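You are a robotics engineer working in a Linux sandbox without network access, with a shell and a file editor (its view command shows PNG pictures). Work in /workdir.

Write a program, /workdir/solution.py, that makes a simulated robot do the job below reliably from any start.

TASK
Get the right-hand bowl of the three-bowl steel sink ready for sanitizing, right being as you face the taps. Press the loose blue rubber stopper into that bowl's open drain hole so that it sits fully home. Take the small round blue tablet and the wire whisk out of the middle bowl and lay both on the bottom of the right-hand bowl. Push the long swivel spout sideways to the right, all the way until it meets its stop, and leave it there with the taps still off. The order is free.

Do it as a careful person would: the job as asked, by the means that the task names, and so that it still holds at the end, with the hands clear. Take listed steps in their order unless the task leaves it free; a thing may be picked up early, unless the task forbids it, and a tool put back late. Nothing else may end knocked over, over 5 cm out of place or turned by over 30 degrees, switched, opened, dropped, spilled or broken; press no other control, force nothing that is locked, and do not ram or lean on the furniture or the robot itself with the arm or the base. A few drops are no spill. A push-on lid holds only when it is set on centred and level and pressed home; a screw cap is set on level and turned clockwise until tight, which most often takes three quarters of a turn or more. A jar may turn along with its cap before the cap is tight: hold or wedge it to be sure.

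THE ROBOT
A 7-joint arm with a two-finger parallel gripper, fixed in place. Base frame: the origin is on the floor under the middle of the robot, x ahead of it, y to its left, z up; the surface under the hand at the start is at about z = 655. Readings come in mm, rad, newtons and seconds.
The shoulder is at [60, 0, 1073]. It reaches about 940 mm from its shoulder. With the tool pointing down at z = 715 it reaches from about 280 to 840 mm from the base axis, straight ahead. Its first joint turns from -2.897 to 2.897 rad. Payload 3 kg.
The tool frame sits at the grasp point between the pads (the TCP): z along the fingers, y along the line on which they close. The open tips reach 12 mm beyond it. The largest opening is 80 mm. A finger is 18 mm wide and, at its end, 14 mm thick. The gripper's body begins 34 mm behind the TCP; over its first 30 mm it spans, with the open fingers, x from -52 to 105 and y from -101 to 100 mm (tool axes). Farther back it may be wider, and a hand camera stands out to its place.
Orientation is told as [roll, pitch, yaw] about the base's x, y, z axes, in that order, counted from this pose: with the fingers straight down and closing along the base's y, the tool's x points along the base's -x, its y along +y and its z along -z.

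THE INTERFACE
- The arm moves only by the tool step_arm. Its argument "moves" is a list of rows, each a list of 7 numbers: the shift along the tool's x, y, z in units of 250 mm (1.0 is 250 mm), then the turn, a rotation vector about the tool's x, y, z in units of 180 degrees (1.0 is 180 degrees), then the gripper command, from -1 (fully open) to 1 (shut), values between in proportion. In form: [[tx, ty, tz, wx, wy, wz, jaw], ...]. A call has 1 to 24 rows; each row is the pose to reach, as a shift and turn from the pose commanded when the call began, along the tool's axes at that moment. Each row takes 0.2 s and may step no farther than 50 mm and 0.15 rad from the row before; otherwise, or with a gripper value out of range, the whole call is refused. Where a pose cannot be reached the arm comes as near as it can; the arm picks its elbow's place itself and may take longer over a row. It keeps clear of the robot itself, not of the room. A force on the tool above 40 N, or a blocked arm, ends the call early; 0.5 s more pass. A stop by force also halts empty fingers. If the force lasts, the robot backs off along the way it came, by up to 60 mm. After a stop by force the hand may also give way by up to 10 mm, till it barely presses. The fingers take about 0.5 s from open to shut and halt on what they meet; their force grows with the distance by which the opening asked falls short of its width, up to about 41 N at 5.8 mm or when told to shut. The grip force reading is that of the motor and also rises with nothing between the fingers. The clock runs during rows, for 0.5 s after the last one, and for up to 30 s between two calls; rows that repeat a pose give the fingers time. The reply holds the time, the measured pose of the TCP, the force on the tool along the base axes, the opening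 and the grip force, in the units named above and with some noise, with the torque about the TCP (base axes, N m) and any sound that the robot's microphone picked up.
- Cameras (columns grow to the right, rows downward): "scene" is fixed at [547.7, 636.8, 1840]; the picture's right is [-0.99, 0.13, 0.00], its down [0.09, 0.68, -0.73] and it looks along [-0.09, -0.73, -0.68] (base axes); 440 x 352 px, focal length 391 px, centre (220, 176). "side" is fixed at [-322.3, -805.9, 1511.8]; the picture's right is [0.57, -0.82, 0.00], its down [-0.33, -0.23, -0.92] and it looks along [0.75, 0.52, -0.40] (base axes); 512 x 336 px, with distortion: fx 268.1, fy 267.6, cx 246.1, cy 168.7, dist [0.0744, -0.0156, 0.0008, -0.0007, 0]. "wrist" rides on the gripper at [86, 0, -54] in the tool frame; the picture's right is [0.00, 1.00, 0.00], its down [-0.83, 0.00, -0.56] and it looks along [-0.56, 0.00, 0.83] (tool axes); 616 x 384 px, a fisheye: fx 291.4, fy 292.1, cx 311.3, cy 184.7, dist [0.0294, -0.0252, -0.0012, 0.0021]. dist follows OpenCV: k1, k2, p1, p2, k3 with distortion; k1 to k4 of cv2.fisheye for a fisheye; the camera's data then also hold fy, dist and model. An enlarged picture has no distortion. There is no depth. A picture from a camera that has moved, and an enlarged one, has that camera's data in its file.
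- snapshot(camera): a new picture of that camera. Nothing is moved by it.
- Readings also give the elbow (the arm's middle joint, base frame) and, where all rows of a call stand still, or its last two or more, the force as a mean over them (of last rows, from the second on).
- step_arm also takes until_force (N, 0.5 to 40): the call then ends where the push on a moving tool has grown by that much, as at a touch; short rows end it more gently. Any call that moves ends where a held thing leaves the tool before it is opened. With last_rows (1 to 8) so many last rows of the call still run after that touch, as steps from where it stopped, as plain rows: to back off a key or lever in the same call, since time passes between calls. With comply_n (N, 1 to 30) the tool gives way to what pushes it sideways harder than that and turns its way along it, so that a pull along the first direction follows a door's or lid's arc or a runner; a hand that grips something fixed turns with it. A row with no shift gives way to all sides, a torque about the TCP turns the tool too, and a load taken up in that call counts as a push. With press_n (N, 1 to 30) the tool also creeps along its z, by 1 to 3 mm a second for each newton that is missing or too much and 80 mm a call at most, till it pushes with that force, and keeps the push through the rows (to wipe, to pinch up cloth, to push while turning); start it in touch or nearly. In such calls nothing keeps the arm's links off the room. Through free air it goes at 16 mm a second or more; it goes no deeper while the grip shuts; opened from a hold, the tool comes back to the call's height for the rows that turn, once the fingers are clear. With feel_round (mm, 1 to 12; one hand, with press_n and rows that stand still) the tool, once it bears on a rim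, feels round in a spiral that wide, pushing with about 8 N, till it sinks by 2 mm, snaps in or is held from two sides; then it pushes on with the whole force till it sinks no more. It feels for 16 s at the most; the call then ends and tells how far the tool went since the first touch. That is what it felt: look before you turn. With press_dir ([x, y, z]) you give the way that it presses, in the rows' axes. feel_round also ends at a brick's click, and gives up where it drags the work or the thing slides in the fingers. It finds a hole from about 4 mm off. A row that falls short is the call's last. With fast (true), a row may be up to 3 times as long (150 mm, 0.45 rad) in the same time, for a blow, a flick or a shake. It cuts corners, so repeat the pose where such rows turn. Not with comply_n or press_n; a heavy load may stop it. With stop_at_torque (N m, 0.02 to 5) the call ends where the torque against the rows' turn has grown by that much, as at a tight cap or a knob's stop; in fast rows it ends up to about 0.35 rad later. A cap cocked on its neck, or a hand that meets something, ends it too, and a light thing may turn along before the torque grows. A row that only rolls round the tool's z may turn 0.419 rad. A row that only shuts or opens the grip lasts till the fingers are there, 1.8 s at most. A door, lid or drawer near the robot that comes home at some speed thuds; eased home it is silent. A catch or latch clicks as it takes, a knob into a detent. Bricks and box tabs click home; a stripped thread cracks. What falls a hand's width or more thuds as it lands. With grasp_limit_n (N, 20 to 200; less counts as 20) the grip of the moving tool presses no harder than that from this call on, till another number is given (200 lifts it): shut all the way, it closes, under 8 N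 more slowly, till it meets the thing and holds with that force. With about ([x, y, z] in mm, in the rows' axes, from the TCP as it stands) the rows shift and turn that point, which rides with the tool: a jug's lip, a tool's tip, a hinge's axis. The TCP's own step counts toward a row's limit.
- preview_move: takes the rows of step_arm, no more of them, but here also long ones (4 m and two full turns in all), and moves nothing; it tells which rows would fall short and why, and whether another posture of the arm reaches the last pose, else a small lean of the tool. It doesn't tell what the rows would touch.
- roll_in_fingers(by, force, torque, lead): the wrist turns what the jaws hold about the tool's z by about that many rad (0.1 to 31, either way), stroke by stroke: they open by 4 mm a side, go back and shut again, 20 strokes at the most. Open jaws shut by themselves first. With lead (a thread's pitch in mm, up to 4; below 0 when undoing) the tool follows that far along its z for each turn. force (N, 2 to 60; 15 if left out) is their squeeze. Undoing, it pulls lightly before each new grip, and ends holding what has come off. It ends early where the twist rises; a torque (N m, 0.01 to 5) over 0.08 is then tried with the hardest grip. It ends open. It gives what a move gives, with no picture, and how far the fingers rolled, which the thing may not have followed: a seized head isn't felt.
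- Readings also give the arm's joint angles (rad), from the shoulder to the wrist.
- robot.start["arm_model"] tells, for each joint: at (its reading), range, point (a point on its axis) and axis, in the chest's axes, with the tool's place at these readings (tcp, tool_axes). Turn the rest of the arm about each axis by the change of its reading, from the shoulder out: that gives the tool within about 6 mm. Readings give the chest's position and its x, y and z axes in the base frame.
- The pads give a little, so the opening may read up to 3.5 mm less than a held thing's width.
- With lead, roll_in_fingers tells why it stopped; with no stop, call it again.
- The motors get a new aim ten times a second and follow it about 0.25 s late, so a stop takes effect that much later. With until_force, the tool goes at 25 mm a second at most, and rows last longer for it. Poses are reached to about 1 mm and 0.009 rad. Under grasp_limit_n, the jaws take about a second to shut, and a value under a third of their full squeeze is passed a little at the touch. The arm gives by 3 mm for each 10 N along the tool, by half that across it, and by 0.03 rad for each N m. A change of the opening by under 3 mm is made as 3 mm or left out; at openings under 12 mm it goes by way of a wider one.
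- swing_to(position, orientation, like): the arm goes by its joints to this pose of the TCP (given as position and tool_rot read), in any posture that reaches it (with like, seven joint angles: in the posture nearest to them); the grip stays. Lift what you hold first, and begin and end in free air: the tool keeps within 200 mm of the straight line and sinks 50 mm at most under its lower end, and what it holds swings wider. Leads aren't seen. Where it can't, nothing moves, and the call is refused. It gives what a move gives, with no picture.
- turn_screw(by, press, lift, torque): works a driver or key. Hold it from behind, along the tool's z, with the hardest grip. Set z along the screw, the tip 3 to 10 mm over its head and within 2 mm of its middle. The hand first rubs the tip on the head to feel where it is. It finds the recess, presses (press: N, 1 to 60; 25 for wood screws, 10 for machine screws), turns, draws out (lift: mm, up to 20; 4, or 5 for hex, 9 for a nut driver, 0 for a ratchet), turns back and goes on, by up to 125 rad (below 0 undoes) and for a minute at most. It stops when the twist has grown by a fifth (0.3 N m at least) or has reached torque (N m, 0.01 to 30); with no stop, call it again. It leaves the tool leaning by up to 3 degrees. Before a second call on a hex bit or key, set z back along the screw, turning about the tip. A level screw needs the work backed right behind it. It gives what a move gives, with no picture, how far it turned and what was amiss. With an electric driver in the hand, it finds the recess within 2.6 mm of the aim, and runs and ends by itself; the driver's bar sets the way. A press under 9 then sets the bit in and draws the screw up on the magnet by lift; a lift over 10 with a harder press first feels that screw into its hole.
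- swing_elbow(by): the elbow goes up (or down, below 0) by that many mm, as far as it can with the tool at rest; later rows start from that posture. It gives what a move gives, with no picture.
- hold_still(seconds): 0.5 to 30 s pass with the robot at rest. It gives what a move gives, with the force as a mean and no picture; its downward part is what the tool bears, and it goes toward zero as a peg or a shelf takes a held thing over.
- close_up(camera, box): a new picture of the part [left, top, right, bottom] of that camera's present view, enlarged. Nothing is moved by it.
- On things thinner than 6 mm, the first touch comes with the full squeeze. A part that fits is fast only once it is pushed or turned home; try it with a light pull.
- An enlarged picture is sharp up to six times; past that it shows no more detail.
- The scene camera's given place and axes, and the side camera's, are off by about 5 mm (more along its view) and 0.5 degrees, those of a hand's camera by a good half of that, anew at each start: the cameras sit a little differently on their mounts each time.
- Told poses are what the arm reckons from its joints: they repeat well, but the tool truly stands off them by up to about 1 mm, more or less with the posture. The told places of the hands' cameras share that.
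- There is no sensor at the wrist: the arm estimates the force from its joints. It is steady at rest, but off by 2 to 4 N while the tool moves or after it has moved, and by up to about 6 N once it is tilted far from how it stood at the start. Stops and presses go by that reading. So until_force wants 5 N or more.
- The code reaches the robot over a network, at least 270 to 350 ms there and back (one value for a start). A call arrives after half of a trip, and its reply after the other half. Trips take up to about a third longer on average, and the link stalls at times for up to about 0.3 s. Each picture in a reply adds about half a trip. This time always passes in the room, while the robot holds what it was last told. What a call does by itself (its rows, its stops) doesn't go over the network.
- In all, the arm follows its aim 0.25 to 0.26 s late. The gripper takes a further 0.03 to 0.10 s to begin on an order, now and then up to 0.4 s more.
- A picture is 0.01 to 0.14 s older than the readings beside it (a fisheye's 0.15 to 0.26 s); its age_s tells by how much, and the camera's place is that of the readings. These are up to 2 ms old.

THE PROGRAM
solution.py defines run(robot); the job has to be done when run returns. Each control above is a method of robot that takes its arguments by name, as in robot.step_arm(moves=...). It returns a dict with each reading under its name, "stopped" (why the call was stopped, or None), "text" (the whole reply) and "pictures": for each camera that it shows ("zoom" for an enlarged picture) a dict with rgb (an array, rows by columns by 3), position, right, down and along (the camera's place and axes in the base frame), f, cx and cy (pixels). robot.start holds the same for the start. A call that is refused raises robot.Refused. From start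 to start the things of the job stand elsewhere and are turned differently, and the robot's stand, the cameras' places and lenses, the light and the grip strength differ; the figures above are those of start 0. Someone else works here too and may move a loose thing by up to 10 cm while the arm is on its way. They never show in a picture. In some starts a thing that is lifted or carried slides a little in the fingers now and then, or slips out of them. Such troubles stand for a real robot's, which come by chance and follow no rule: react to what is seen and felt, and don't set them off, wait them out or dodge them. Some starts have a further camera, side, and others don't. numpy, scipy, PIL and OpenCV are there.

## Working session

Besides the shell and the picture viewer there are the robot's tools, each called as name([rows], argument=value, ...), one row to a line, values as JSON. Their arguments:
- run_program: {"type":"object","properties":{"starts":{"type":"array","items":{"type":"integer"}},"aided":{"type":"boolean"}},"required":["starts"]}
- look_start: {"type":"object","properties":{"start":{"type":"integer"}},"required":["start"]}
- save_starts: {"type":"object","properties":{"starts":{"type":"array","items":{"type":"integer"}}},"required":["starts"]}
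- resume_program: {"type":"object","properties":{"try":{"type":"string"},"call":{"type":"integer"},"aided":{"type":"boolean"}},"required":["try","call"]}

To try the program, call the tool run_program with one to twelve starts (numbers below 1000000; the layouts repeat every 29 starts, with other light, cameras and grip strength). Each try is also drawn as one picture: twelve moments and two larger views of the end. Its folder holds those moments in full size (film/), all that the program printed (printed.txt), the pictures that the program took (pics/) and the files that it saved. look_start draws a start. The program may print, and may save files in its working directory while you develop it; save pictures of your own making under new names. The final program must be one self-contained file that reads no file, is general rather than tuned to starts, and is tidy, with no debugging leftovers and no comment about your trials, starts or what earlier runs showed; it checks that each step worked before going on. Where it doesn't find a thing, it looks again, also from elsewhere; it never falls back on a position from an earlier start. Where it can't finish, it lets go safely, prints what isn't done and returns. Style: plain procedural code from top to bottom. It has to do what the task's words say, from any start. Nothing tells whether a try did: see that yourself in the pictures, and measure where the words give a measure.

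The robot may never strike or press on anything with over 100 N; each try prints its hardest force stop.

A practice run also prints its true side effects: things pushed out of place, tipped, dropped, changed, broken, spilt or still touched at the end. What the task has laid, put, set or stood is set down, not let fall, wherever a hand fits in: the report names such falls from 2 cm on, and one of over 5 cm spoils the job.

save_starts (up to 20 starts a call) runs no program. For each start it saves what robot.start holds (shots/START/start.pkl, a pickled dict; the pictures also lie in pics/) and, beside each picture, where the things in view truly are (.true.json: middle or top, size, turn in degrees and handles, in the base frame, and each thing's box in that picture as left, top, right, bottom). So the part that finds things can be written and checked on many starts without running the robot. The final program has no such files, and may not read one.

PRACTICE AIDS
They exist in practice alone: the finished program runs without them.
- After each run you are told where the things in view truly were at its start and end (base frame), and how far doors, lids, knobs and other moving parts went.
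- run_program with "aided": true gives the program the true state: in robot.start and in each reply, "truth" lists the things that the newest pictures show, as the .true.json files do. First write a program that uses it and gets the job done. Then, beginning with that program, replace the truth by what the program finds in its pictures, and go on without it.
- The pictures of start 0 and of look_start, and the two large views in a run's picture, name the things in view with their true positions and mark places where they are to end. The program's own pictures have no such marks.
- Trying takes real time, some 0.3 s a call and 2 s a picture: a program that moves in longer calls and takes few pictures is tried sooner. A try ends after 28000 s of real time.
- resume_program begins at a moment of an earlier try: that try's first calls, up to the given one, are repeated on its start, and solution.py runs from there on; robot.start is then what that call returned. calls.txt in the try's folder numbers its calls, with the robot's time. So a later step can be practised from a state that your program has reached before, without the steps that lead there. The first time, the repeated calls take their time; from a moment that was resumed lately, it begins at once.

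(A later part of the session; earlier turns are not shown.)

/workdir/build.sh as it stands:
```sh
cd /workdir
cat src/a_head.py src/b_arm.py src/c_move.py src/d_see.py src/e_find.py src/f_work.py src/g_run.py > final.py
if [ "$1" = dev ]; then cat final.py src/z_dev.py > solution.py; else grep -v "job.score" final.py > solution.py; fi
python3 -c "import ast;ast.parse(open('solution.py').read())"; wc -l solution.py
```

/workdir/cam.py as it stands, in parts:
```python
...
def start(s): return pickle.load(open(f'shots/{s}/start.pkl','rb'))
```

run_program(starts=[193,188,198,199,200,201,202,222], aided=true)

```text
start 193: the program ran to its end; ended at 412 s after 147 calls; force stops 0; side effects: none; picture: runs/041_start193/film.png
truly, at the start (base frame, mm): sink stopper middle [311.0, -416.0, 681.0], turned 147.0 degrees; sanitize sink drain top [506.0, -512.0, 639.0], turned -90.0 degrees; sanitizer tablet middle [417.0, -204.0, 660.0], turned 57.0 degrees; sanitize sink top [506.0, -512.0, 655.0], turned -90.0 degrees; whisk middle [584.0, 25.0, 682.0], turned -90.0 degrees; sink spout middle [622.0, 62.0, 1142.0], turned to -45.0 degrees (shut -52.0, open 52.0)
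truly, at the end (base frame, mm): sink stopper middle [507.0, -510.0, 665.0], turned 43.0 degrees; sanitize sink drain top [506.0, -512.0, 639.0], turned -90.0 degrees; sanitizer tablet middle [426.0, -582.0, 660.0], turned 179.0 degrees; sanitize sink top [506.0, -512.0, 655.0], turned -90.0 degrees; whisk middle [449.0, -427.0, 672.0], turned 24.0 degrees; sink spout middle [629.0, -193.0, 1142.0], turned to 52.0 degrees (shut -52.0, open 52.0); hot tap middle [738.0, 58.0, 1057.0], turned to 0.0 degrees (shut 0.0, open 90.0)
truly, parts that move: sink spout turns from -52 (shut) to 52 (open) degrees: -45 at the start, -45 to 52 on the way, 52 at the end; cold tap turns from 0 (shut) to 90 (open) degrees: 0 at the start, 0 to 0 on the way, 0 at the end; hot tap turns from 0 (shut) to 90 (open) degrees: 0 at the start, 0 to 0 on the way, 0 at the end; presoak button slides from 0 (shut) to 4 (open) mm: -0 at the start, -0 to -0 on the way, -0 at the end; pot soap knob turns from 0 (shut) to 90 (open) degrees: 0 at the start, 0 to 0 on the way, 0 at the end
Setback: stopped on the way up (stopped in row 6: the held thing left the tool; the commanded pose is now the 
All done.

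start 188: the program ran to its end; ended at 405 s after 148 calls; force stops 0; side effects: none; picture: runs/041_start188/film.png
truly, at the start (base frame, mm): sink stopper middle [389.0, -679.0, 681.0], turned -116.0 degrees; sanitize sink drain top [506.0, -512.0, 639.0], turned -90.0 degrees; sanitizer tablet middle [346.0, -91.0, 660.0], turned -21.0 degrees; sanitize sink top [506.0, -512.0, 655.0], turned -90.0 degrees; whisk middle [552.0, 78.0, 682.0], turned 172.0 degrees; sink spout middle [622.0, 62.0, 1142.0], turned to -45.0 degrees (shut -52.0, open 52.0)
truly, at the end (base frame, mm): sink stopper middle [505.0, -513.0, 665.0], turned -27.0 degrees; sanitize sink drain top [506.0, -512.0, 639.0], turned -90.0 degrees; sanitizer tablet middle [398.0, -530.0, 660.0], turned -107.0 degrees; sanitize sink top [506.0, -512.0, 655.0], turned -90.0 degrees; whisk middle [581.0, -568.0, 682.0], turned -132.0 degrees; sink spout middle [629.0, -193.0, 1142.0], turned to 52.0 degrees (shut -52.0, open 52.0)
truly, parts that move: sink spout turns from -52 (shut) to 52 (open) degrees: -45 at the start, -45 to 52 on the way, 52 at the end; cold tap turns from 0 (shut) to 90 (open) degrees: 0 at the start, 0 to 0 on the way, 0 at the end; hot tap turns from 0 (shut) to 90 (open) degrees: 0 at the start, 0 to 0 on the way, 0 at the end; presoak button slides from 0 (shut) to 4 (open) mm: -0 at the start, -0 to -0 on the way, -0 at the end; pot soap knob turns from 0 (shut) to 90 (open) degrees: 0 at the start, 0 to 0 on the way, 0 at the end
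Setback: the fingers missed the tablet (opening 0 mm)
All done.

start 198: the program ran to its end; ended at 365 s after 134 calls; force stops 0; side effects: none; picture: runs/041_start198/film.png
truly, at the start (base frame, mm): sink stopper middle [686.0, -332.0, 681.0], turned 91.0 degrees; sanitize sink drain top [506.0, -412.0, 639.0], turned -90.0 degrees; sanitizer tablet middle [459.0, -48.0, 660.0], turned -33.0 degrees; sanitize sink top [506.0, -412.0, 655.0], turned -90.0 degrees; whisk middle [686.0, 51.0, 682.0], turned 111.0 degrees; sink spout middle [622.0, 161.0, 1142.0], turned to -45.0 degrees (shut -52.0, open 52.0)
truly, at the end (base frame, mm): sink stopper middle [507.0, -413.0, 665.0], turned 92.0 degrees; sanitize sink drain top [506.0, -412.0, 639.0], turned -90.0 degrees; sanitizer tablet middle [506.0, -524.0, 660.0], turned -51.0 degrees; sanitize sink top [506.0, -412.0, 655.0], turned -90.0 degrees; whisk middle [390.0, -425.0, 681.0], turned 116.0 degrees; sink spout middle [629.0, -93.0, 1142.0], turned to 52.0 degrees (shut -52.0, open 52.0)
truly, parts that move: sink spout turns from -52 (shut) to 52 (open) degrees: -45 at the start, -45 to 52 on the way, 52 at the end; cold tap turns from 0 (shut) to 90 (open) degrees: 0 at the start, 0 to 0 on the way, 0 at the end; hot tap turns from 0 (shut) to 90 (open) degrees: 0 at the start, 0 to 0 on the way, 0 at the end; presoak button slides from 0 (shut) to 4 (open) mm: -0 at the start, -0 to -0 on the way, -0 at the end; pot soap knob turns from 0 (shut) to 90 (open) degrees: 0 at the start, 0 to 0 on the way, 0 at the end
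All done.

start 199: the program ran to its end; ended at 314 s after 121 calls; force stops 0; side effects: none; picture: runs/041_start199/film.png
truly, at the start (base frame, mm): sink stopper middle [574.0, -676.0, 681.0], turned 1.0 degrees; sanitize sink drain top [506.0, -512.0, 639.0], turned -90.0 degrees; sanitizer tablet middle [398.0, -128.0, 660.0], turned -160.0 degrees; sanitize sink top [506.0, -512.0, 655.0], turned -90.0 degrees; whisk middle [584.0, 25.0, 682.0], turned -90.0 degrees; sink spout middle [622.0, 62.0, 1142.0], turned to -45.0 degrees (shut -52.0, open 52.0)
truly, at the end (base frame, mm): sink stopper middle [509.0, -512.0, 665.0], turned 52.0 degrees; sanitize sink drain top [506.0, -512.0, 639.0], turned -90.0 degrees; sanitizer tablet middle [439.0, -598.0, 660.0], turned 121.0 degrees; sanitize sink top [506.0, -512.0, 655.0], turned -90.0 degrees; whisk middle [575.0, -577.0, 682.0], turned -136.0 degrees; sink spout middle [629.0, -193.0, 1142.0], turned to 52.0 degrees (shut -52.0, open 52.0)
truly, parts that move: sink spout turns from -52 (shut) to 52 (open) degrees: -45 at the start, -45 to 52 on the way, 52 at the end; cold tap turns from 0 (shut) to 90 (open) degrees: 0 at the start, 0 to 0 on the way, 0 at the end; hot tap turns from 0 (shut) to 90 (open) degrees: 0 at the start, 0 to 0 on the way, 0 at the end; presoak button slides from 0 (shut) to 4 (open) mm: -0 at the start, -0 to -0 on the way, -0 at the end; pot soap knob turns from 0 (shut) to 90 (open) degrees: 0 at the start, 0 to 0 on the way, 0 at the end
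All done.

start 200: the program ran to its end; ended at 319 s after 125 calls; force stops 0; side effects: none; picture: runs/041_start200/film.png
truly, at the start (base frame, mm): sink stopper middle [684.0, 224.0, 681.0], turned -135.0 degrees; sanitize sink drain top [790.0, 208.0, 639.0], turned -45.0 degrees; sanitizer tablet middle [381.0, 485.0, 660.0], turned 79.0 degrees; sanitize sink top [790.0, 208.0, 655.0], turned -45.0 degrees; whisk middle [466.0, 643.0, 682.0], turned -45.0 degrees; sink spout middle [467.0, 696.0, 1142.0], turned to -45.0 degrees (shut -52.0, open 52.0)
truly, at the end (base frame, mm): sink stopper middle [790.0, 207.0, 665.0], turned -158.0 degrees; sanitize sink drain top [790.0, 208.0, 639.0], turned -45.0 degrees; sanitizer tablet middle [752.0, 106.0, 660.0], turned 100.0 degrees; sanitize sink top [790.0, 208.0, 655.0], turned -45.0 degrees; whisk middle [699.0, 189.0, 682.0], turned 97.0 degrees; sink spout middle [652.0, 521.0, 1142.0], turned to 52.0 degrees (shut -52.0, open 52.0)
truly, parts that move: sink spout turns from -52 (shut) to 52 (open) degrees: -45 at the start, -45 to 52 on the way, 52 at the end; cold tap turns from 0 (shut) to 90 (open) degrees: 0 at the start, 0 to 0 on the way, 0 at the end; hot tap turns from 0 (shut) to 90 (open) degrees: 0 at the start, 0 to 0 on the way, 0 at the end; presoak button slides from 0 (shut) to 4 (open) mm: -0 at the start, -0 to -0 on the way, -0 at the end; pot soap knob turns from 0 (shut) to 90 (open) degrees: 0 at the start, 0 to 0 on the way, 0 at the end
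All done.

start 201: the program ran to its end; ended at 543 s after 198 calls; force stops 1, the hardest at 40 N; side effects: none; picture: runs/041_start201/film.png
truly, at the start (base frame, mm): sink stopper middle [649.0, 460.0, 681.0], turned -98.0 degrees; sanitize sink drain top [791.0, 349.0, 639.0], turned -45.0 degrees; sanitizer tablet middle [486.0, 572.0, 660.0], turned 133.0 degrees; sanitize sink top [791.0, 349.0, 655.0], turned -45.0 degrees; whisk middle [466.0, 784.0, 682.0], turned -45.0 degrees; sink spout middle [467.0, 837.0, 1142.0], turned to -45.0 degrees (shut -52.0, open 52.0)
truly, at the end (base frame, mm): sink stopper middle [793.0, 351.0, 665.0], turned -163.0 degrees; sanitize sink drain top [791.0, 349.0, 639.0], turned -45.0 degrees; sanitizer tablet middle [732.0, 268.0, 660.0], turned -159.0 degrees; sanitize sink top [791.0, 349.0, 655.0], turned -45.0 degrees; whisk middle [830.0, 245.0, 680.0], turned 22.0 degrees; sink spout middle [652.0, 662.0, 1142.0], turned to 52.0 degrees (shut -52.0, open 52.0)
truly, parts that move: sink spout turns from -52 (shut) to 52 (open) degrees: -45 at the start, -45 to 52 on the way, 52 at the end; cold tap turns from 0 (shut) to 90 (open) degrees: 0 at the start, 0 to 0 on the way, 0 at the end; hot tap turns from 0 (shut) to 90 (open) degrees: 0 at the start, 0 to 0 on the way, 0 at the end; presoak button slides from 0 (shut) to 4 (open) mm: -0 at the start, -0 to -0 on the way, -0 at the end; pot soap knob turns from 0 (shut) to 90 (open) degrees: 0 at the start, 0 to 0 on the way, 0 at the end
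All done.

start 202: the program ran to its end; ended at 334 s after 124 calls; force stops 0; side effects: none; picture: runs/041_start202/film.png
truly, at the start (base frame, mm): sink stopper middle [19.0, -773.0, 681.0], turned 0.0 degrees; sanitize sink drain top [137.0, -720.0, 639.0], turned -135.0 degrees; sanitizer tablet middle [347.0, -346.0, 660.0], turned -51.0 degrees; sanitize sink top [137.0, -720.0, 655.0], turned -135.0 degrees; whisk middle [538.0, -460.0, 682.0], turned -133.0 degrees; sink spout middle [625.0, -396.0, 1142.0], turned to -45.0 degrees (shut -52.0, open 52.0)
truly, at the end (base frame, mm): sink stopper middle [137.0, -722.0, 665.0], turned 3.0 degrees; sanitize sink drain top [137.0, -720.0, 639.0], turned -135.0 degrees; sanitizer tablet middle [34.0, -750.0, 660.0], turned 77.0 degrees; sanitize sink top [137.0, -720.0, 655.0], turned -135.0 degrees; whisk middle [80.0, -645.0, 682.0], turned 38.0 degrees; sink spout middle [450.0, -581.0, 1142.0], turned to 52.0 degrees (shut -52.0, open 52.0); cold tap middle [534.0, -651.0, 1057.0], turned to 0.0 degrees (shut 0.0, open 90.0); hot tap middle [704.0, -481.0, 1057.0], turned to 0.0 degrees (shut 0.0, open 90.0)
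truly, parts that move: sink spout turns from -52 (shut) to 52 (open) degrees: -45 at the start, -45 to 52 on the way, 52 at the end; cold tap turns from 0 (shut) to 90 (open) degrees: 0 at the start, 0 to 0 on the way, 0 at the end; hot tap turns from 0 (shut) to 90 (open) degrees: 0 at the start, 0 to 0 on the way, 0 at the end; presoak button slides from 0 (shut) to 4 (open) mm: -0 at the start, -0 to -0 on the way, -0 at the end; pot soap knob turns from 0 (shut) to 90 (open) degrees: 0 at the start, 0 to 0 on the way, 0 at the end
All done.

start 222: the program ran to its end; ended at 364 s after 128 calls; force stops 0; side effects: none; picture: runs/041_start222/film.png
truly, at the start (base frame, mm): sink stopper middle [311.0, -416.0, 681.0], turned 147.0 degrees; sanitize sink drain top [506.0, -512.0, 639.0], turned -90.0 degrees; sanitizer tablet middle [417.0, -204.0, 660.0], turned 57.0 degrees; sanitize sink top [506.0, -512.0, 655.0], turned -90.0 degrees; whisk middle [584.0, 25.0, 682.0], turned -90.0 degrees; sink spout middle [622.0, 62.0, 1142.0], turned to -45.0 degrees (shut -52.0, open 52.0)
truly, at the end (base frame, mm): sink stopper middle [507.0, -511.0, 665.0], turned 39.0 degrees; sanitize sink drain top [506.0, -512.0, 639.0], turned -90.0 degrees; sanitizer tablet middle [615.0, -485.0, 660.0], turned -167.0 degrees; sanitize sink top [506.0, -512.0, 655.0], turned -90.0 degrees; whisk middle [420.0, -475.0, 682.0], turned 64.0 degrees; sink spout middle [629.0, -193.0, 1142.0], turned to 52.0 degrees (shut -52.0, open 52.0)
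truly, parts that move: sink spout turns from -52 (shut) to 52 (open) degrees: -45 at the start, -45 to 52 on the way, 52 at the end; cold tap turns from 0 (shut) to 90 (open) degrees: 0 at the start, 0 to 0 on the way, 0 at the end; hot tap turns from 0 (shut) to 90 (open) degrees: 0 at the start, 0 to 0 on the way, 0 at the end; presoak button slides from 0 (shut) to 4 (open) mm: -0 at the start, -0 to -0 on the way, -0 at the end; pot soap knob turns from 0 (shut) to 90 (open) degrees: 0 at the start, 0 to 0 on the way, 0 at the end
All done.
```

```bash
cd /workdir && grep -h -B8 -A8 "left the tool" runs/041_start193/log.txt | cut -c1-200 | head -40; echo ----; grep -h "^      !" runs/041_start201/log.txt | cut -c1-230; echo; grep -h "swing \[" runs/041_*/log.txt | head; echo ---; grep -h -B6 "take FAILED" runs/041_start188/log.txt | cut -c1-200; grep -h -B3 "take \['tablet" runs/041_*/log.txt | grep -E "way|take|!" | cut -c1-150
```

```text
  carry_over ['tablet'] ->  t 198.3 [-80.9 -72.6 669.3] 37.6
    find plug 0.88 seen (array([1., 2.]), 0) true (array([1., 0.]), 665, 0) ('err', array([0.2, 1.9]), 0.0)
    find tablet 0.96 seen (array([-80., -70.]), 0) true (array([-80., -72.]), 660, 0) ('err', array([0.8, 2. ]), 0.0)
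    find whisk [0.28 1.   0.58] seen (array([ 75., 537.]), 271) true (array([ 78., 535.]), 682, 0) ('err', array([-2.9,  1.8]), 1.0)
    way [  0.87   0.02   0.01 -51.52] room 31.5 50.6
    find whisk [0.36 0.64 0.59] seen (array([ 77., 538.]), 271) true (array([ 78., 535.]), 682, 0) ('err', array([-0.9,  2.4]), 0.9)
  take ['whisk'] ->  t 241.5 [ 77.  589.2 674.2] 19.4
    way [109.41  -1.18   3.64] room 31.0 41.7
      ! step_arm 245.7 stopped in row 6: the held thing left the tool; the commanded pose is now the measured one [583.4, 78.9, 733.4] [-1.5, -1.0, 0.0] 0.0 []
  carry_over FAILED Bump('stopped on the way up (stopped in row 6: the held thing left the tool; the commanded pose is now the measured one)') [ 77.3 589.1 733.4] t 245.7
Setback: stopped on the way up (stopped in row 6: the held thing left the tool; the commanded pose is now the measured one)
  back_out [] ->  t 253.7 [ -37.4  458.6 1042.4] 44.5
    spout 45.5 [0.62 0.26] [46.9]
  locate_spout [] -> True t 260.5 [ -26.6  449.6 1401.8] 80.2
    find whisk [0.23 0.99 0.6 ] seen (array([114., 545.]), 285) true (array([122., 539.]), 672, 108) ('err', array([-8.2,  5.4]), 4.3)
    way [  0.47   0.07  -0.16 -55.06] room 27.8 40.7
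    find whisk [0.35 0.61 0.61] seen (array([114., 545.]), 285) true (array([122., 539.]), 672, 108) ('err', array([-7.5,  5.4]), 3.6)
  take ['whisk'] ->  t 288.2 [100.4 598.3 675. ] 19.0
    way [-109.65   47.06    1.81] room 32.9 56.1
----
      ! step_arm 115.5 stopped in row 6: the force on the tool passed its limit at 40 N (the readings are from af [797.6, 351.0, 704.2] [-0.3, -0.8, 1.7] 0.0 []
      ! step_arm 220.5 stopped in row 11: the force on the tool changed by as much as was asked; the commanded po [491.7, 709.9, 723.0] [1.5, -2.9, -0.5] 80.0 []
      ! step_arm 263.5 stopped in row 10: the force on the tool changed by as much as was asked; the commanded po [493.4, 680.6, 720.9] [-1.3, -1.9, 0.0] 80.0 []
      ! step_arm 513.5 stopped in row 11: the force on the tool changed by as much as was asked; the commanded po [637.2, 556.4, 1181.2] [-4.5, -5.0, -3.0] 0.0 []
      ! step_arm 516.0 stopped in row 8: the force on the tool changed by as much as was asked; the commanded pos [637.8, 556.6, 1181.6] [-8.0, -5.8, -3.2] 0.0 []

      swing [-0.06 -0.05  0.33  1.68  0.02  1.51 -1.54] [0.211, -0.044, 0.066, 1.676, 0.01, 1.511, -1.539]
      swing [-0.74 -0.01  0.17  1.67  0.28  1.44  0.76] [-1.068, -0.012, 0.497, 1.669, 0.281, 1.443, 0.759]
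      swing [-0.44 -0.06  0.7   1.67  0.04  1.51  0.88] [-0.251, -0.052, 0.522, 1.679, 0.024, 1.506, 0.89]
      swing [ 0.34  0.07  0.11  1.54 -0.01  1.54 -0.61] [0.536, 0.068, -0.089, 1.538, 0.005, 1.541, -0.618]
      swing [ 0.08 -0.04  0.2   1.67  0.01  1.51  1.61] [-0.185, -0.042, 0.459, 1.669, 0.017, 1.508, 1.604]
      swing [-0.68 -0.12  0.42  1.25  0.07  2.13 -0.24] [-0.506, -0.11, 0.276, 1.25, 0.054, 2.128, -0.22]
      swing [-1.09 -0.02  0.01  1.64  0.34  1.42  0.89] [-0.754, -0.017, -0.325, 1.634, 0.335, 1.421, 0.892]
      swing [-0.85 -0.01  0.06  2.13 -0.02  1.03 -1.62] [-1.058, -0.009, 0.267, 2.128, -0.023, 1.028, -1.621]
      swing [-1.01  0.18  0.31  0.96 -0.08  2.07  0.06] [-0.887, 0.176, 0.154, 0.958, -0.058, 2.073, 0.042]
      swing [-0.79  0.15  0.    0.98 -0.01  2.07 -0.  ] [-0.632, 0.152, -0.188, 0.97, 0.024, 2.073, -0.017]
---
    way [ 0.23 -0.  ] room 47.2 89.2
  press_plug [] -> True t 119.3 [  0.4   0.2 699.6] 0.0
    find whisk [0.25 1.   0.61] seen (array([ 45., 591.]), 173) true (array([ 45., 592.]), 682, 0) ('err', array([ 0.1, -1.1]), 0.6)
    find tablet 0.99 seen (array([-160.,  421.]), 0) true (array([-160.,  422.]), 660, 0) ('err', array([-0.3, -1.8]), 0.0)
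    way [-3.69 -0.36] room 30.7 40.6
    find tablet 0.89 seen (array([-161.,  421.]), 0) true (array([-160.,  422.]), 660, 0) ('err', array([-0.4, -1.7]), 0.0)
  take FAILED Setback('the fingers missed the tablet (opening 0 mm)') [-162.2  421.7  669.7] t 152.7
    way [-3.16 -0.57] room 6.9 22.4
  take ['tablet'] ->  t 197.4 [-219.2  361.2  670.8] 21.8
    way [-1.57 -0.32] room 29.4 40.7
  take ['tablet'] ->  t 171.7 [-89.2 306.4 669.9] 22.0
    way [-0.93 -0.  ] room 31.9 46.9
  take ['tablet'] ->  t 144.7 [-47.  364.6 667.2] 21.7
    way [-0.18  0.09] room 30.9 35.3
  take ['tablet'] ->  t 146.7 [-109.2  383.8  668.4] 22.0
    way [-0.24  0.1 ] room 30.2 48.2
  take ['tablet'] ->  t 149.4 [-95.4 485.2 668.5] 21.4
    way [-1.5   0.08] room 30.1 72.4
  take ['tablet'] ->  t 151.2 [-57.1 374.  668.7] 21.7
    way [-3.26 -0.19] room 29.9 65.2
      ! step_arm 146.1 stopped in row 12: the force on the tool changed by as much as was asked; the commanded po [347.8, -343.5, 668.8] [-2.5, 0.4, 0
  take ['tablet'] ->  t 149.5 [-116.5  412.8  670.4] 21.9
    way [-1.59 -0.34] room 29.6 41.2
  take ['tablet'] ->  t 168.9 [-88.9 307.1 669.7] 21.8
```

```bash
cd /workdir && sh build.sh && md5sum solution.py && awk 'length>120' solution.py | wc -l && diff solution_v26.py solution.py; grep -n "score" solution.py | grep "job\." | head
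```

```text
1396 solution.py
bfc4126ef5033f2df0f3c3a607122a32  solution.py
0
279a280,283
> class Bump(Setback):
>     """The arm has been stopped on its way, so it may have moved the spout."""
> 
> 
326a331,342
> def swing_stops(job, start, goal):
>     """Postures that cut a swing into short and flat parts; where one sags deep, the arm takes a way of its own."""
>     for count in range(int(np.abs(goal - start).max() / 2.0) + 1, 12):
>         stops = np.linspace(start, goal, count + 1)
>         points = link_frames(job, np.linspace(stops[:-1], stops[1:], 10))[1][..., 7, :]
>         length = np.linalg.norm(np.diff(points, axis=0), axis=-1).sum(0)
>         sag = points[[0, -1], :, 2].min(0) - points[..., 2].min(0)
>         if length.mean() < 350 and sag.max() < 20:
>             break
>     return stops[1:]
> 
> 
352,356c368
<         start = job.q
<         points = link_frames(job, np.linspace(start, goal, 10))[1][:, 7]
<         length = np.linalg.norm(np.diff(points, axis=0), axis=1).sum()
<         count = int(max(length / 350, np.abs(goal - start).max() / 2.0)) + 1
<         for q in np.linspace(start, goal, count + 1)[1:]:
---
>         for q in swing_stops(job, job.q, goal):
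362c374
<                 raise Setback(f"a swing fell short ({reply['stopped']})")
---
>                 raise Bump(f"a swing fell short ({reply['stopped']})")
422c434
<         raise Setback(f"stopped on the way down ({job.reply['stopped']})")
---
>         raise Bump(f"stopped on the way down ({job.reply['stopped']})")
434c446
<         raise Setback(f"stopped on the way up ({job.reply['stopped']})")
---
>         raise Bump(f"stopped on the way up ({job.reply['stopped']})")
888a901
>     """Grips that cover the tablet's whole height: a leaning hand has its pads' lowest corner at the tablet's middle."""
891,892c904,905
<         position = np.array([*job.tablet.centre, 0]) - (TIP - 2) * axes[:, :, 2] + 5 * np.sin(n[:, 1:2]) * axes[:, :, 0]
<         position[:, 2] = BOTTOM + 1.2 + tip_drop(axes, 0)
---
>         corner = TIP * axes[:, :, 2] - PAD_HALF_WIDTH * np.tanh(2.5 * n[:, 1:2]) * axes[:, :, 0]
>         position = np.c_[job.tablet.centre - corner[:, :2], BOTTOM + 0.3 + tip_drop(axes, 0)]
1298a1312
>         move(job, [pose(first, 60)], pace=10)
1339,1340c1353
<     if len(job.spout) > 1:
<         locate_spout(job)
---
>     locate_spout(job)
1357a1371,1372
>                 if isinstance(trouble, Bump):
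>                     locate_spout(job)
```

run_program(starts=[215,216,217,218,219,220,221,251,223,224,225,226])

```text
start 215: the program ran to its end; ended at 335 s after 128 calls; force stops 1, the hardest at 40 N; side effects: none; picture: runs/042_start215/film.png
truly, at the start (base frame, mm): sink stopper middle [610.0, -380.0, 681.0], turned 92.0 degrees; sanitize sink drain top [456.0, -462.0, 639.0], turned -90.0 degrees; sanitizer tablet middle [287.0, -81.0, 660.0], turned 37.0 degrees; sanitize sink top [456.0, -462.0, 655.0], turned -90.0 degrees; whisk middle [579.0, 55.0, 682.0], turned 83.0 degrees; sink spout middle [572.0, 111.0, 1142.0], turned to -45.0 degrees (shut -52.0, open 52.0); pot soap knob middle [695.0, 426.0, 1375.0], turned to 0.0 degrees (shut 0.0, open 90.0)
truly, at the end (base frame, mm): sink stopper middle [456.0, -462.0, 665.0], turned 91.0 degrees; sanitize sink drain top [456.0, -462.0, 639.0], turned -90.0 degrees; sanitizer tablet middle [343.0, -457.0, 660.0], turned 0.0 degrees; sanitize sink top [456.0, -462.0, 655.0], turned -90.0 degrees; whisk middle [534.0, -493.0, 682.0], turned 75.0 degrees; sink spout middle [579.0, -143.0, 1142.0], turned to 52.0 degrees (shut -52.0, open 52.0); hot tap middle [688.0, 108.0, 1057.0], turned to 0.0 degrees (shut 0.0, open 90.0); cold tap middle [688.0, -133.0, 1057.0], turned to 0.0 degrees (shut 0.0, open 90.0)
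truly, parts that move: sink spout turns from -52 (shut) to 52 (open) degrees: -45 at the start, -45 to 52 on the way, 52 at the end; pot soap knob turns from 0 (shut) to 90 (open) degrees: 0 at the start, 0 to 0 on the way, 0 at the end; hot tap turns from 0 (shut) to 90 (open) degrees: 0 at the start, 0 to 0 on the way, 0 at the end; cold tap turns from 0 (shut) to 90 (open) degrees: 0 at the start, 0 to 0 on the way, 0 at the end; presoak button slides from 0 (shut) to 4 (open) mm: -0 at the start, -0 to -0 on the way, -0 at the end
All done.

start 216: the program ran to its end; ended at 363 s after 139 calls; force stops 0; side effects: none; picture: runs/042_start216/film.png
truly, at the start (base frame, mm): sink stopper middle [872.0, 101.0, 681.0], turned 39.0 degrees; sanitize sink drain top [791.0, 67.0, 639.0], turned -45.0 degrees; sanitizer tablet middle [527.0, 212.0, 660.0], turned -47.0 degrees; sanitize sink top [791.0, 67.0, 655.0], turned -45.0 degrees; whisk middle [576.0, 418.0, 682.0], turned -47.0 degrees; sink spout middle [467.0, 554.0, 1142.0], turned to -45.0 degrees (shut -52.0, open 52.0)
truly, at the end (base frame, mm): sink stopper middle [792.0, 66.0, 665.0], turned 39.0 degrees; sanitize sink drain top [791.0, 67.0, 639.0], turned -45.0 degrees; sanitizer tablet middle [680.0, 80.0, 660.0], turned 129.0 degrees; sanitize sink top [791.0, 67.0, 655.0], turned -45.0 degrees; whisk middle [740.0, -39.0, 682.0], turned 172.0 degrees; sink spout middle [652.0, 379.0, 1142.0], turned to 52.0 degrees (shut -52.0, open 52.0)
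truly, parts that move: sink spout turns from -52 (shut) to 52 (open) degrees: -45 at the start, -45 to 52 on the way, 52 at the end; cold tap turns from 0 (shut) to 90 (open) degrees: 0 at the start, 0 to 0 on the way, 0 at the end; hot tap turns from 0 (shut) to 90 (open) degrees: 0 at the start, 0 to 0 on the way, 0 at the end; presoak button slides from 0 (shut) to 4 (open) mm: -0 at the start, -0 to -0 on the way, -0 at the end; pot soap knob turns from 0 (shut) to 90 (open) degrees: 0 at the start, 0 to 0 on the way, 0 at the end
Setback: the fingers missed the plug (opening 0 mm)
All done.

start 217: the program ran to its end; ended at 368 s after 138 calls; force stops 0; side effects: none; picture: runs/042_start217/film.png
truly, at the start (base frame, mm): sink stopper middle [389.0, -679.0, 681.0], turned -116.0 degrees; sanitize sink drain top [506.0, -512.0, 639.0], turned -90.0 degrees; sanitizer tablet middle [346.0, -91.0, 660.0], turned -22.0 degrees; sanitize sink top [506.0, -512.0, 655.0], turned -90.0 degrees; whisk middle [552.0, 78.0, 682.0], turned 172.0 degrees; sink spout middle [622.0, 61.0, 1142.0], turned to -45.0 degrees (shut -52.0, open 52.0)
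truly, at the end (base frame, mm): sink stopper middle [506.0, -511.0, 665.0], turned -26.0 degrees; sanitize sink drain top [506.0, -512.0, 639.0], turned -90.0 degrees; sanitizer tablet middle [580.0, -430.0, 660.0], turned -82.0 degrees; sanitize sink top [506.0, -512.0, 655.0], turned -90.0 degrees; whisk middle [465.0, -592.0, 680.0], turned -28.0 degrees; sink spout middle [629.0, -193.0, 1142.0], turned to 52.0 degrees (shut -52.0, open 52.0)
truly, parts that move: sink spout turns from -52 (shut) to 52 (open) degrees: -45 at the start, -45 to 52 on the way, 52 at the end; cold tap turns from 0 (shut) to 90 (open) degrees: 0 at the start, 0 to 0 on the way, 0 at the end; hot tap turns from 0 (shut) to 90 (open) degrees: 0 at the start, 0 to 0 on the way, 0 at the end; presoak button slides from 0 (shut) to 4 (open) mm: -0 at the start, -0 to -0 on the way, -0 at the end; pot soap knob turns from 0 (shut) to 90 (open) degrees: 0 at the start, 0 to 0 on the way, 0 at the end
All done.

start 218: the program ran to its end; ended at 398 s after 143 calls; force stops 0; side effects: none; picture: runs/042_start218/film.png
truly, at the start (base frame, mm): sink stopper middle [379.0, -593.0, 681.0], turned 102.0 degrees; sanitize sink drain top [506.0, -512.0, 639.0], turned -90.0 degrees; sanitizer tablet middle [359.0, -150.0, 660.0], turned -5.0 degrees; sanitize sink top [506.0, -512.0, 655.0], turned -90.0 degrees; whisk middle [650.0, -102.0, 682.0], turned -104.0 degrees; sink spout middle [622.0, 62.0, 1142.0], turned to -45.0 degrees (shut -52.0, open 52.0)
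truly, at the end (base frame, mm): sink stopper middle [506.0, -514.0, 665.0], turned 103.0 degrees; sanitize sink drain top [506.0, -512.0, 639.0], turned -90.0 degrees; sanitizer tablet middle [598.0, -451.0, 660.0], turned -136.0 degrees; sanitize sink top [506.0, -512.0, 655.0], turned -90.0 degrees; whisk middle [410.0, -523.0, 682.0], turned 88.0 degrees; sink spout middle [629.0, -193.0, 1142.0], turned to 52.0 degrees (shut -52.0, open 52.0); hot tap middle [738.0, 58.0, 1057.0], turned to 0.0 degrees (shut 0.0, open 90.0); cold tap middle [738.0, -183.0, 1057.0], turned to 0.0 degrees (shut 0.0, open 90.0)
truly, parts that move: sink spout turns from -52 (shut) to 52 (open) degrees: -45 at the start, -45 to 52 on the way, 52 at the end; cold tap turns from 0 (shut) to 90 (open) degrees: 0 at the start, 0 to 0 on the way, 0 at the end; hot tap turns from 0 (shut) to 90 (open) degrees: 0 at the start, 0 to 0 on the way, 0 at the end; presoak button slides from 0 (shut) to 4 (open) mm: -0 at the start, -0 to -0 on the way, -0 at the end; pot soap knob turns from 0 (shut) to 90 (open) degrees: 0 at the start, 0 to 0 on the way, 0 at the end
Setback: met something on the way down
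All done.

start 219: the program ran to its end; ended at 356 s after 135 calls; force stops 0; side effects: none; picture: runs/042_start219/film.png
truly, at the start (base frame, mm): sink stopper middle [795.0, -27.0, 681.0], turned 62.0 degrees; sanitize sink drain top [720.0, 67.0, 639.0], turned -45.0 degrees; sanitizer tablet middle [419.0, 231.0, 660.0], turned 96.0 degrees; sanitize sink top [720.0, 67.0, 655.0], turned -45.0 degrees; whisk middle [539.0, 449.0, 682.0], turned -26.0 degrees; sink spout middle [396.0, 554.0, 1142.0], turned to -45.0 degrees (shut -52.0, open 52.0)
truly, at the end (base frame, mm): sink stopper middle [720.0, 68.0, 665.0], turned 93.0 degrees; sanitize sink drain top [720.0, 67.0, 639.0], turned -45.0 degrees; sanitizer tablet middle [760.0, -35.0, 660.0], turned 126.0 degrees; sanitize sink top [720.0, 67.0, 655.0], turned -45.0 degrees; whisk middle [642.0, 17.0, 682.0], turned 121.0 degrees; sink spout middle [581.0, 379.0, 1142.0], turned to 52.0 degrees (shut -52.0, open 52.0); cold tap middle [651.0, 463.0, 1057.0], turned to 0.0 degrees (shut 0.0, open 90.0); hot tap middle [480.0, 634.0, 1057.0], turned to 0.0 degrees (shut 0.0, open 90.0)
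truly, parts that move: sink spout turns from -52 (shut) to 52 (open) degrees: -45 at the start, -45 to 52 on the way, 52 at the end; cold tap turns from 0 (shut) to 90 (open) degrees: 0 at the start, 0 to 0 on the way, 0 at the end; hot tap turns from 0 (shut) to 90 (open) degrees: 0 at the start, 0 to 0 on the way, 0 at the end; presoak button slides from 0 (shut) to 4 (open) mm: -0 at the start, -0 to -0 on the way, -0 at the end; pot soap knob turns from 0 (shut) to 90 (open) degrees: 0 at the start, 0 to 0 on the way, 0 at the end
Setback: the fingers missed the plug (opening 0 mm)
All done.

start 220: the program ran to its end; ended at 302 s after 121 calls; force stops 1, the hardest at 40 N; side effects: none; picture: runs/042_start220/film.png
truly, at the start (base frame, mm): sink stopper middle [395.0, -410.0, 681.0], turned 173.0 degrees; sanitize sink drain top [506.0, -462.0, 639.0], turned -90.0 degrees; sanitizer tablet middle [447.0, -83.0, 660.0], turned -33.0 degrees; sanitize sink top [506.0, -462.0, 655.0], turned -90.0 degrees; whisk middle [625.0, -3.0, 682.0], turned 86.0 degrees; sink spout middle [622.0, 111.0, 1142.0], turned to -45.0 degrees (shut -52.0, open 52.0)
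truly, at the end (base frame, mm): sink stopper middle [506.0, -462.0, 665.0], turned 172.0 degrees; sanitize sink drain top [506.0, -462.0, 639.0], turned -90.0 degrees; sanitizer tablet middle [617.0, -470.0, 660.0], turned 116.0 degrees; sanitize sink top [506.0, -462.0, 655.0], turned -90.0 degrees; whisk middle [409.0, -456.0, 682.0], turned 88.0 degrees; sink spout middle [629.0, -143.0, 1142.0], turned to 52.0 degrees (shut -52.0, open 52.0)
truly, parts that move: sink spout turns from -52 (shut) to 52 (open) degrees: -45 at the start, -45 to 52 on the way, 52 at the end; cold tap turns from 0 (shut) to 90 (open) degrees: 0 at the start, 0 to 0 on the way, 0 at the end; hot tap turns from 0 (shut) to 90 (open) degrees: 0 at the start, 0 to 0 on the way, 0 at the end; presoak button slides from 0 (shut) to 4 (open) mm: -0 at the start, -0 to -0 on the way, -0 at the end; pot soap knob turns from 0 (shut) to 90 (open) degrees: 0 at the start, 0 to 0 on the way, 0 at the end
All done.

start 221: the program ran to its end; ended at 371 s after 136 calls; force stops 0; side effects: none; picture: runs/042_start221/film.png
truly, at the start (base frame, mm): sink stopper middle [693.0, -498.0, 681.0], turned 3.0 degrees; sanitize sink drain top [506.0, -512.0, 639.0], turned -90.0 degrees; sanitizer tablet middle [555.0, -223.0, 660.0], turned -162.0 degrees; sanitize sink top [506.0, -512.0, 655.0], turned -90.0 degrees; whisk middle [669.0, 20.0, 682.0], turned 89.0 degrees; sink spout middle [622.0, 61.0, 1142.0], turned to -45.0 degrees (shut -52.0, open 52.0)
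truly, at the end (base frame, mm): sink stopper middle [507.0, -511.0, 665.0], turned 7.0 degrees; sanitize sink drain top [506.0, -512.0, 639.0], turned -90.0 degrees; sanitizer tablet middle [604.0, -456.0, 660.0], turned 5.0 degrees; sanitize sink top [506.0, -512.0, 655.0], turned -90.0 degrees; whisk middle [420.0, -472.0, 682.0], turned 58.0 degrees; sink spout middle [629.0, -193.0, 1142.0], turned to 52.0 degrees (shut -52.0, open 52.0); hot tap middle [738.0, 58.0, 1057.0], turned to 0.0 degrees (shut 0.0, open 90.0); cold tap middle [738.0, -183.0, 1057.0], turned to 0.0 degrees (shut 0.0, open 90.0)
truly, parts that move: sink spout turns from -52 (shut) to 52 (open) degrees: -45 at the start, -45 to 52 on the way, 52 at the end; cold tap turns from 0 (shut) to 90 (open) degrees: 0 at the start, 0 to 0 on the way, 0 at the end; hot tap turns from 0 (shut) to 90 (open) degrees: 0 at the start, 0 to 0 on the way, 0 at the end; presoak button slides from 0 (shut) to 4 (open) mm: -0 at the start, -0 to -0 on the way, -0 at the end
All done.

start 251: the program ran to its end; ended at 339 s after 131 calls; force stops 0; side effects: none; picture: runs/042_start251/film.png
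truly, at the start (base frame, mm): sink stopper middle [311.0, -416.0, 681.0], turned 147.0 degrees; sanitize sink drain top [506.0, -512.0, 639.0], turned -90.0 degrees; sanitizer tablet middle [417.0, -204.0, 660.0], turned 57.0 degrees; sanitize sink top [506.0, -512.0, 655.0], turned -90.0 degrees; whisk middle [584.0, 25.0, 682.0], turned -90.0 degrees; sink spout middle [622.0, 62.0, 1142.0], turned to -45.0 degrees (shut -52.0, open 52.0)
truly, at the end (base frame, mm): sink stopper middle [508.0, -511.0, 665.0], turned 43.0 degrees; sanitize sink drain top [506.0, -512.0, 639.0], turned -90.0 degrees; sanitizer tablet middle [412.0, -573.0, 660.0], turned -150.0 degrees; sanitize sink top [506.0, -512.0, 655.0], turned -90.0 degrees; whisk middle [587.0, -574.0, 682.0], turned -126.0 degrees; sink spout middle [629.0, -193.0, 1142.0], turned to 52.0 degrees (shut -52.0, open 52.0); cold tap middle [738.0, -183.0, 1057.0], turned to 0.0 degrees (shut 0.0, open 90.0); hot tap middle [738.0, 58.0, 1057.0], turned to 0.0 degrees (shut 0.0, open 90.0)
truly, parts that move: sink spout turns from -52 (shut) to 52 (open) degrees: -45 at the start, -45 to 52 on the way, 52 at the end; cold tap turns from 0 (shut) to 90 (open) degrees: 0 at the start, 0 to 0 on the way, 0 at the end; hot tap turns from 0 (shut) to 90 (open) degrees: 0 at the start, 0 to 0 on the way, 0 at the end; pot soap knob turns from 0 (shut) to 90 (open) degrees: 0 at the start, 0 to 0 on the way, 0 at the end; presoak button slides from 0 (shut) to 4 (open) mm: -0 at the start, -0 to -0 on the way, -0 at the end
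All done.

start 223: the program ran to its end; ended at 378 s after 139 calls; force stops 1, the hardest at 40 N; side effects: none; picture: runs/042_start223/film.png
truly, at the start (base frame, mm): sink stopper middle [738.0, 340.0, 681.0], turned 29.0 degrees; sanitize sink drain top [720.0, 137.0, 639.0], turned -45.0 degrees; sanitizer tablet middle [461.0, 294.0, 660.0], turned 127.0 degrees; sanitize sink top [720.0, 137.0, 655.0], turned -45.0 degrees; whisk middle [307.0, 551.0, 682.0], turned -137.0 degrees; sink spout middle [396.0, 625.0, 1142.0], turned to -45.0 degrees (shut -52.0, open 52.0)
truly, at the end (base frame, mm): sink stopper middle [718.0, 136.0, 665.0], turned 28.0 degrees; sanitize sink drain top [720.0, 137.0, 639.0], turned -45.0 degrees; sanitizer tablet middle [794.0, 217.0, 660.0], turned -88.0 degrees; sanitize sink top [720.0, 137.0, 655.0], turned -45.0 degrees; whisk middle [657.0, 62.0, 676.0], turned 130.0 degrees; sink spout middle [581.0, 450.0, 1142.0], turned to 52.0 degrees (shut -52.0, open 52.0)
truly, parts that move: sink spout turns from -52 (shut) to 52 (open) degrees: -45 at the start, -45 to 52 on the way, 52 at the end; cold tap turns from 0 (shut) to 90 (open) degrees: 0 at the start, 0 to 0 on the way, 0 at the end; hot tap turns from 0 (shut) to 90 (open) degrees: 0 at the start, 0 to 0 on the way, 0 at the end; pot soap knob turns from 0 (shut) to 90 (open) degrees: 0 at the start, 0 to 0 on the way, 0 at the end; presoak button slides from 0 (shut) to 4 (open) mm: -0 at the start, -0 to -0 on the way, -0 at the end
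All done.

start 224: the program ran to its end; ended at 370 s after 133 calls; force stops 0; side effects: none; picture: runs/042_start224/film.png
truly, at the start (base frame, mm): sink stopper middle [761.0, -38.0, 681.0], turned -178.0 degrees; sanitize sink drain top [791.0, 67.0, 639.0], turned -45.0 degrees; sanitizer tablet middle [609.0, 266.0, 660.0], turned 154.0 degrees; sanitize sink top [791.0, 67.0, 655.0], turned -45.0 degrees; whisk middle [607.0, 451.0, 682.0], turned 122.0 degrees; sink spout middle [467.0, 554.0, 1142.0], turned to -45.0 degrees (shut -52.0, open 52.0)
truly, at the end (base frame, mm): sink stopper middle [788.0, 65.0, 665.0], turned -178.0 degrees; sanitize sink drain top [791.0, 67.0, 639.0], turned -45.0 degrees; sanitizer tablet middle [702.0, 132.0, 660.0], turned -55.0 degrees; sanitize sink top [791.0, 67.0, 655.0], turned -45.0 degrees; whisk middle [759.0, -33.0, 682.0], turned 172.0 degrees; sink spout middle [652.0, 379.0, 1142.0], turned to 52.0 degrees (shut -52.0, open 52.0); cold tap middle [722.0, 463.0, 1057.0], turned to 0.0 degrees (shut 0.0, open 90.0); hot tap middle [551.0, 634.0, 1057.0], turned to 0.0 degrees (shut 0.0, open 90.0)
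truly, parts that move: sink spout turns from -52 (shut) to 52 (open) degrees: -45 at the start, -45 to 52 on the way, 52 at the end; cold tap turns from 0 (shut) to 90 (open) degrees: 0 at the start, 0 to 0 on the way, 0 at the end; hot tap turns from 0 (shut) to 90 (open) degrees: 0 at the start, 0 to 0 on the way, 0 at the end; presoak button slides from 0 (shut) to 4 (open) mm: -0 at the start, -0 to -0 on the way, -0 at the end
Setback: the arm does not stand as planned
Setback: the arm does not stand as planned
All done.

start 225: the program ran to its end; ended at 360 s after 136 calls; force stops 0; side effects: none; picture: runs/042_start225/film.png
truly, at the start (base frame, mm): sink stopper middle [618.0, -558.0, 681.0], turned 166.0 degrees; sanitize sink drain top [556.0, -462.0, 639.0], turned -90.0 degrees; sanitizer tablet middle [367.0, -35.0, 660.0], turned -43.0 degrees; sanitize sink top [556.0, -462.0, 655.0], turned -90.0 degrees; whisk middle [550.0, 146.0, 682.0], turned -19.0 degrees; sink spout middle [672.0, 112.0, 1142.0], turned to -45.0 degrees (shut -52.0, open 52.0)
truly, at the end (base frame, mm): sink stopper middle [557.0, -463.0, 665.0], turned 166.0 degrees; sanitize sink drain top [556.0, -462.0, 639.0], turned -90.0 degrees; sanitizer tablet middle [665.0, -462.0, 660.0], turned -146.0 degrees; sanitize sink top [556.0, -462.0, 655.0], turned -90.0 degrees; whisk middle [471.0, -501.0, 682.0], turned -58.0 degrees; sink spout middle [679.0, -143.0, 1142.0], turned to 52.0 degrees (shut -52.0, open 52.0); hot tap middle [788.0, 108.0, 1057.0], turned to 0.0 degrees (shut 0.0, open 90.0)
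truly, parts that move: sink spout turns from -52 (shut) to 52 (open) degrees: -45 at the start, -45 to 52 on the way, 52 at the end; cold tap turns from 0 (shut) to 90 (open) degrees: 0 at the start, 0 to 0 on the way, 0 at the end; hot tap turns from 0 (shut) to 90 (open) degrees: 0 at the start, 0 to 0 on the way, 0 at the end; presoak button slides from 0 (shut) to 4 (open) mm: -0 at the start, -0 to -0 on the way, -0 at the end; pot soap knob turns from 0 (shut) to 90 (open) degrees: 0 at the start, 0 to 0 on the way, 0 at the end
All done.

start 226: the program ran to its end; ended at 365 s after 137 calls; force stops 0; side effects: none; picture: runs/042_start226/film.png
truly, at the start (base frame, mm): sink stopper middle [614.0, -545.0, 681.0], turned -78.0 degrees; sanitize sink drain top [556.0, -462.0, 639.0], turned -90.0 degrees; sanitizer tablet middle [426.0, 60.0, 660.0], turned 106.0 degrees; sanitize sink top [556.0, -462.0, 655.0], turned -90.0 degrees; whisk middle [610.0, 139.0, 682.0], turned -170.0 degrees; sink spout middle [672.0, 111.0, 1142.0], turned to -45.0 degrees (shut -52.0, open 52.0); pot soap knob middle [795.0, 426.0, 1375.0], turned to 0.0 degrees (shut 0.0, open 90.0)
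truly, at the end (base frame, mm): sink stopper middle [556.0, -463.0, 665.0], turned -78.0 degrees; sanitize sink drain top [556.0, -462.0, 639.0], turned -90.0 degrees; sanitizer tablet middle [469.0, -534.0, 660.0], turned -31.0 degrees; sanitize sink top [556.0, -462.0, 655.0], turned -90.0 degrees; whisk middle [633.0, -512.0, 682.0], turned -129.0 degrees; sink spout middle [679.0, -143.0, 1142.0], turned to 52.0 degrees (shut -52.0, open 52.0)
truly, parts that move: sink spout turns from -52 (shut) to 52 (open) degrees: -45 at the start, -45 to 52 on the way, 52 at the end; pot soap knob turns from 0 (shut) to 90 (open) degrees: 0 at the start, 0 to 0 on the way, 0 at the end; cold tap turns from 0 (shut) to 90 (open) degrees: 0 at the start, 0 to 0 on the way, 0 at the end; hot tap turns from 0 (shut) to 90 (open) degrees: 0 at the start, 0 to 0 on the way, 0 at the end; presoak button slides from 0 (shut) to 4 (open) mm: -0 at the start, -0 to -0 on the way, -0 at the end
All done.
```

```bash
cd /workdir && cp solution.py solution_v27.py && cp -r src src_v27 && for s in 215 220 223; do echo $s; sed -n 34,72p runs/042_start$s/calls.txt | awk '{printf "%s:%s:%s ", $1,$2,substr($4,1,2)}'; echo; done; cat > solution.py <<'E'
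def run(robot):
    print([l for l in robot.start["text"].split("\n") if l[:4] in ("time", "posi", "stop", "ft_f", "open")])
E
```

```text
215
34:87.0:st 35:91.0:st 36:92.7:st 37:94.9:st 38:98.2:st 39:100.9:sw 40:102.5:st 41:102.9:cl 42:107.8:sw 43:110.7:st 44:112.5:st 45:115.7:st 46:118.0:st 47:120.3:st 48:123.5:st 49:126.0:sw 50:128.2:sw 51:130.1:st 52:130.4:cl 53:136.2:sw 54:139.4:sw 55:142.8:st 56:143.2:cl 57:146.0:st 58:149.5:st 59:150.6:st 60:152.7:st 61:156.4:st 62:160.3:st 63:162.1:sw 64:164.7:sw 65:168.7:st 66:171.4:st 67:174.3:st 68:175.8:st 69:177.3:st 70:179.1:st 71:181.2:st 72:184.6:st 
220
34:84.0:st 35:86.2:st 36:89.4:st 37:91.7:sw 38:93.4:st 39:93.7:cl 40:99.5:sw 41:102.2:sw 42:105.1:st 43:107.0:st 44:110.7:st 45:112.8:st 46:115.0:st 47:118.0:st 48:121.4:sw 49:123.8:sw 50:125.6:st 51:125.9:cl 52:130.7:sw 53:133.9:st 54:134.3:cl 55:136.9:st 56:140.3:st 57:141.3:st 58:143.0:st 59:146.7:st 60:150.1:st 61:153.4:sw 62:156.6:sw 63:159.8:st 64:162.4:st 65:165.5:st 66:167.2:st 67:169.3:st 68:172.7:st 69:174.9:sw 70:176.6:st 71:176.9:cl 72:180.3:sw 
223
34:90.0:st 35:94.3:st 36:96.0:st 37:98.3:st 38:101.9:st 39:104.9:sw 40:106.6:st 41:107.1:cl 42:111.9:sw 43:114.8:st 44:117.1:st 45:120.3:st 46:122.5:st 47:124.8:st 48:127.8:st 49:130.8:sw 50:133.4:sw 51:135.4:st 52:135.9:cl 53:141.7:sw 54:144.9:sw 55:148.1:sw 56:151.6:st 57:152.0:cl 58:154.7:st 59:158.2:st 60:160.6:st 61:164.4:st 62:168.3:st 63:171.8:sw 64:175.3:sw 65:178.6:st 66:181.4:st 67:184.7:st 68:186.5:st 69:188.9:st 70:192.4:st 71:195.3:sw 72:197.1:st 
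```

resume_program(try="042_start215", call=47)

```text
start 215: the program ran to its end; ended at 121 s after 0 calls; force stops 0; side effects: none; picture: runs/043_start215/film.png
truly, at the start (base frame, mm): sink stopper middle [610.0, -380.0, 681.0], turned 92.0 degrees; sanitize sink drain top [456.0, -462.0, 639.0], turned -90.0 degrees; sanitizer tablet middle [287.0, -81.0, 660.0], turned 37.0 degrees; sanitize sink top [456.0, -462.0, 655.0], turned -90.0 degrees; whisk middle [579.0, 55.0, 682.0], turned 83.0 degrees; sink spout middle [572.0, 111.0, 1142.0], turned to -45.0 degrees (shut -52.0, open 52.0); pot soap knob middle [695.0, 426.0, 1375.0], turned to 0.0 degrees (shut 0.0, open 90.0)
truly, at the end (base frame, mm): sink stopper middle [456.0, -462.0, 665.0], turned 91.0 degrees; sanitize sink drain top [456.0, -462.0, 639.0], turned -90.0 degrees; sanitize sink top [456.0, -462.0, 655.0], turned -90.0 degrees; whisk middle [579.0, 55.0, 682.0], turned 83.0 degrees; sink spout middle [572.0, 111.0, 1142.0], turned to -45.0 degrees (shut -52.0, open 52.0)
truly, parts that move: sink spout turns from -52 (shut) to 52 (open) degrees: -45 at the start, -45 to -45 on the way, -45 at the end; pot soap knob turns from 0 (shut) to 90 (open) degrees: 0 at the start, 0 to 0 on the way, 0 at the end; hot tap turns from 0 (shut) to 90 (open) degrees: 0 at the start, 0 to 0 on the way, 0 at the end; cold tap turns from 0 (shut) to 90 (open) degrees: 0 at the start, 0 to 0 on the way, 0 at the end; presoak button slides from 0 (shut) to 4 (open) mm: -0 at the start, -0 to -0 on the way, -0 at the end
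['time: 120.3', 'position: [454.5, -462.8, 767.8]', 'ft_force: [-0.7, 0.0, 0.1]', 'opening: 0.0']
```

resume_program(try="042_start220", call=46)

```text
start 220: the program ran to its end; ended at 115 s after 0 calls; force stops 0; side effects: none; picture: runs/044_start220/film.png
truly, at the start (base frame, mm): sink stopper middle [395.0, -410.0, 681.0], turned 173.0 degrees; sanitize sink drain top [506.0, -462.0, 639.0], turned -90.0 degrees; sanitizer tablet middle [447.0, -83.0, 660.0], turned -33.0 degrees; sanitize sink top [506.0, -462.0, 655.0], turned -90.0 degrees; whisk middle [625.0, -3.0, 682.0], turned 86.0 degrees; sink spout middle [622.0, 111.0, 1142.0], turned to -45.0 degrees (shut -52.0, open 52.0)
truly, at the end (base frame, mm): sink stopper middle [506.0, -462.0, 665.0], turned 172.0 degrees; sanitize sink drain top [506.0, -462.0, 639.0], turned -90.0 degrees; sanitizer tablet middle [447.0, -83.0, 660.0], turned -33.0 degrees; sanitize sink top [506.0, -462.0, 655.0], turned -90.0 degrees; whisk middle [625.0, -3.0, 682.0], turned 86.0 degrees; sink spout middle [622.0, 111.0, 1142.0], turned to -45.0 degrees (shut -52.0, open 52.0)
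truly, parts that move: sink spout turns from -52 (shut) to 52 (open) degrees: -45 at the start, -45 to -45 on the way, -45 at the end; cold tap turns from 0 (shut) to 90 (open) degrees: 0 at the start, 0 to 0 on the way, 0 at the end; hot tap turns from 0 (shut) to 90 (open) degrees: 0 at the start, 0 to 0 on the way, 0 at the end; presoak button slides from 0 (shut) to 4 (open) mm: -0 at the start, -0 to -0 on the way, -0 at the end
['time: 115.0', 'position: [505.6, -459.9, 767.2]', 'ft_force: [-1.2, -0.9, -0.4]', 'opening: 0.0']
```

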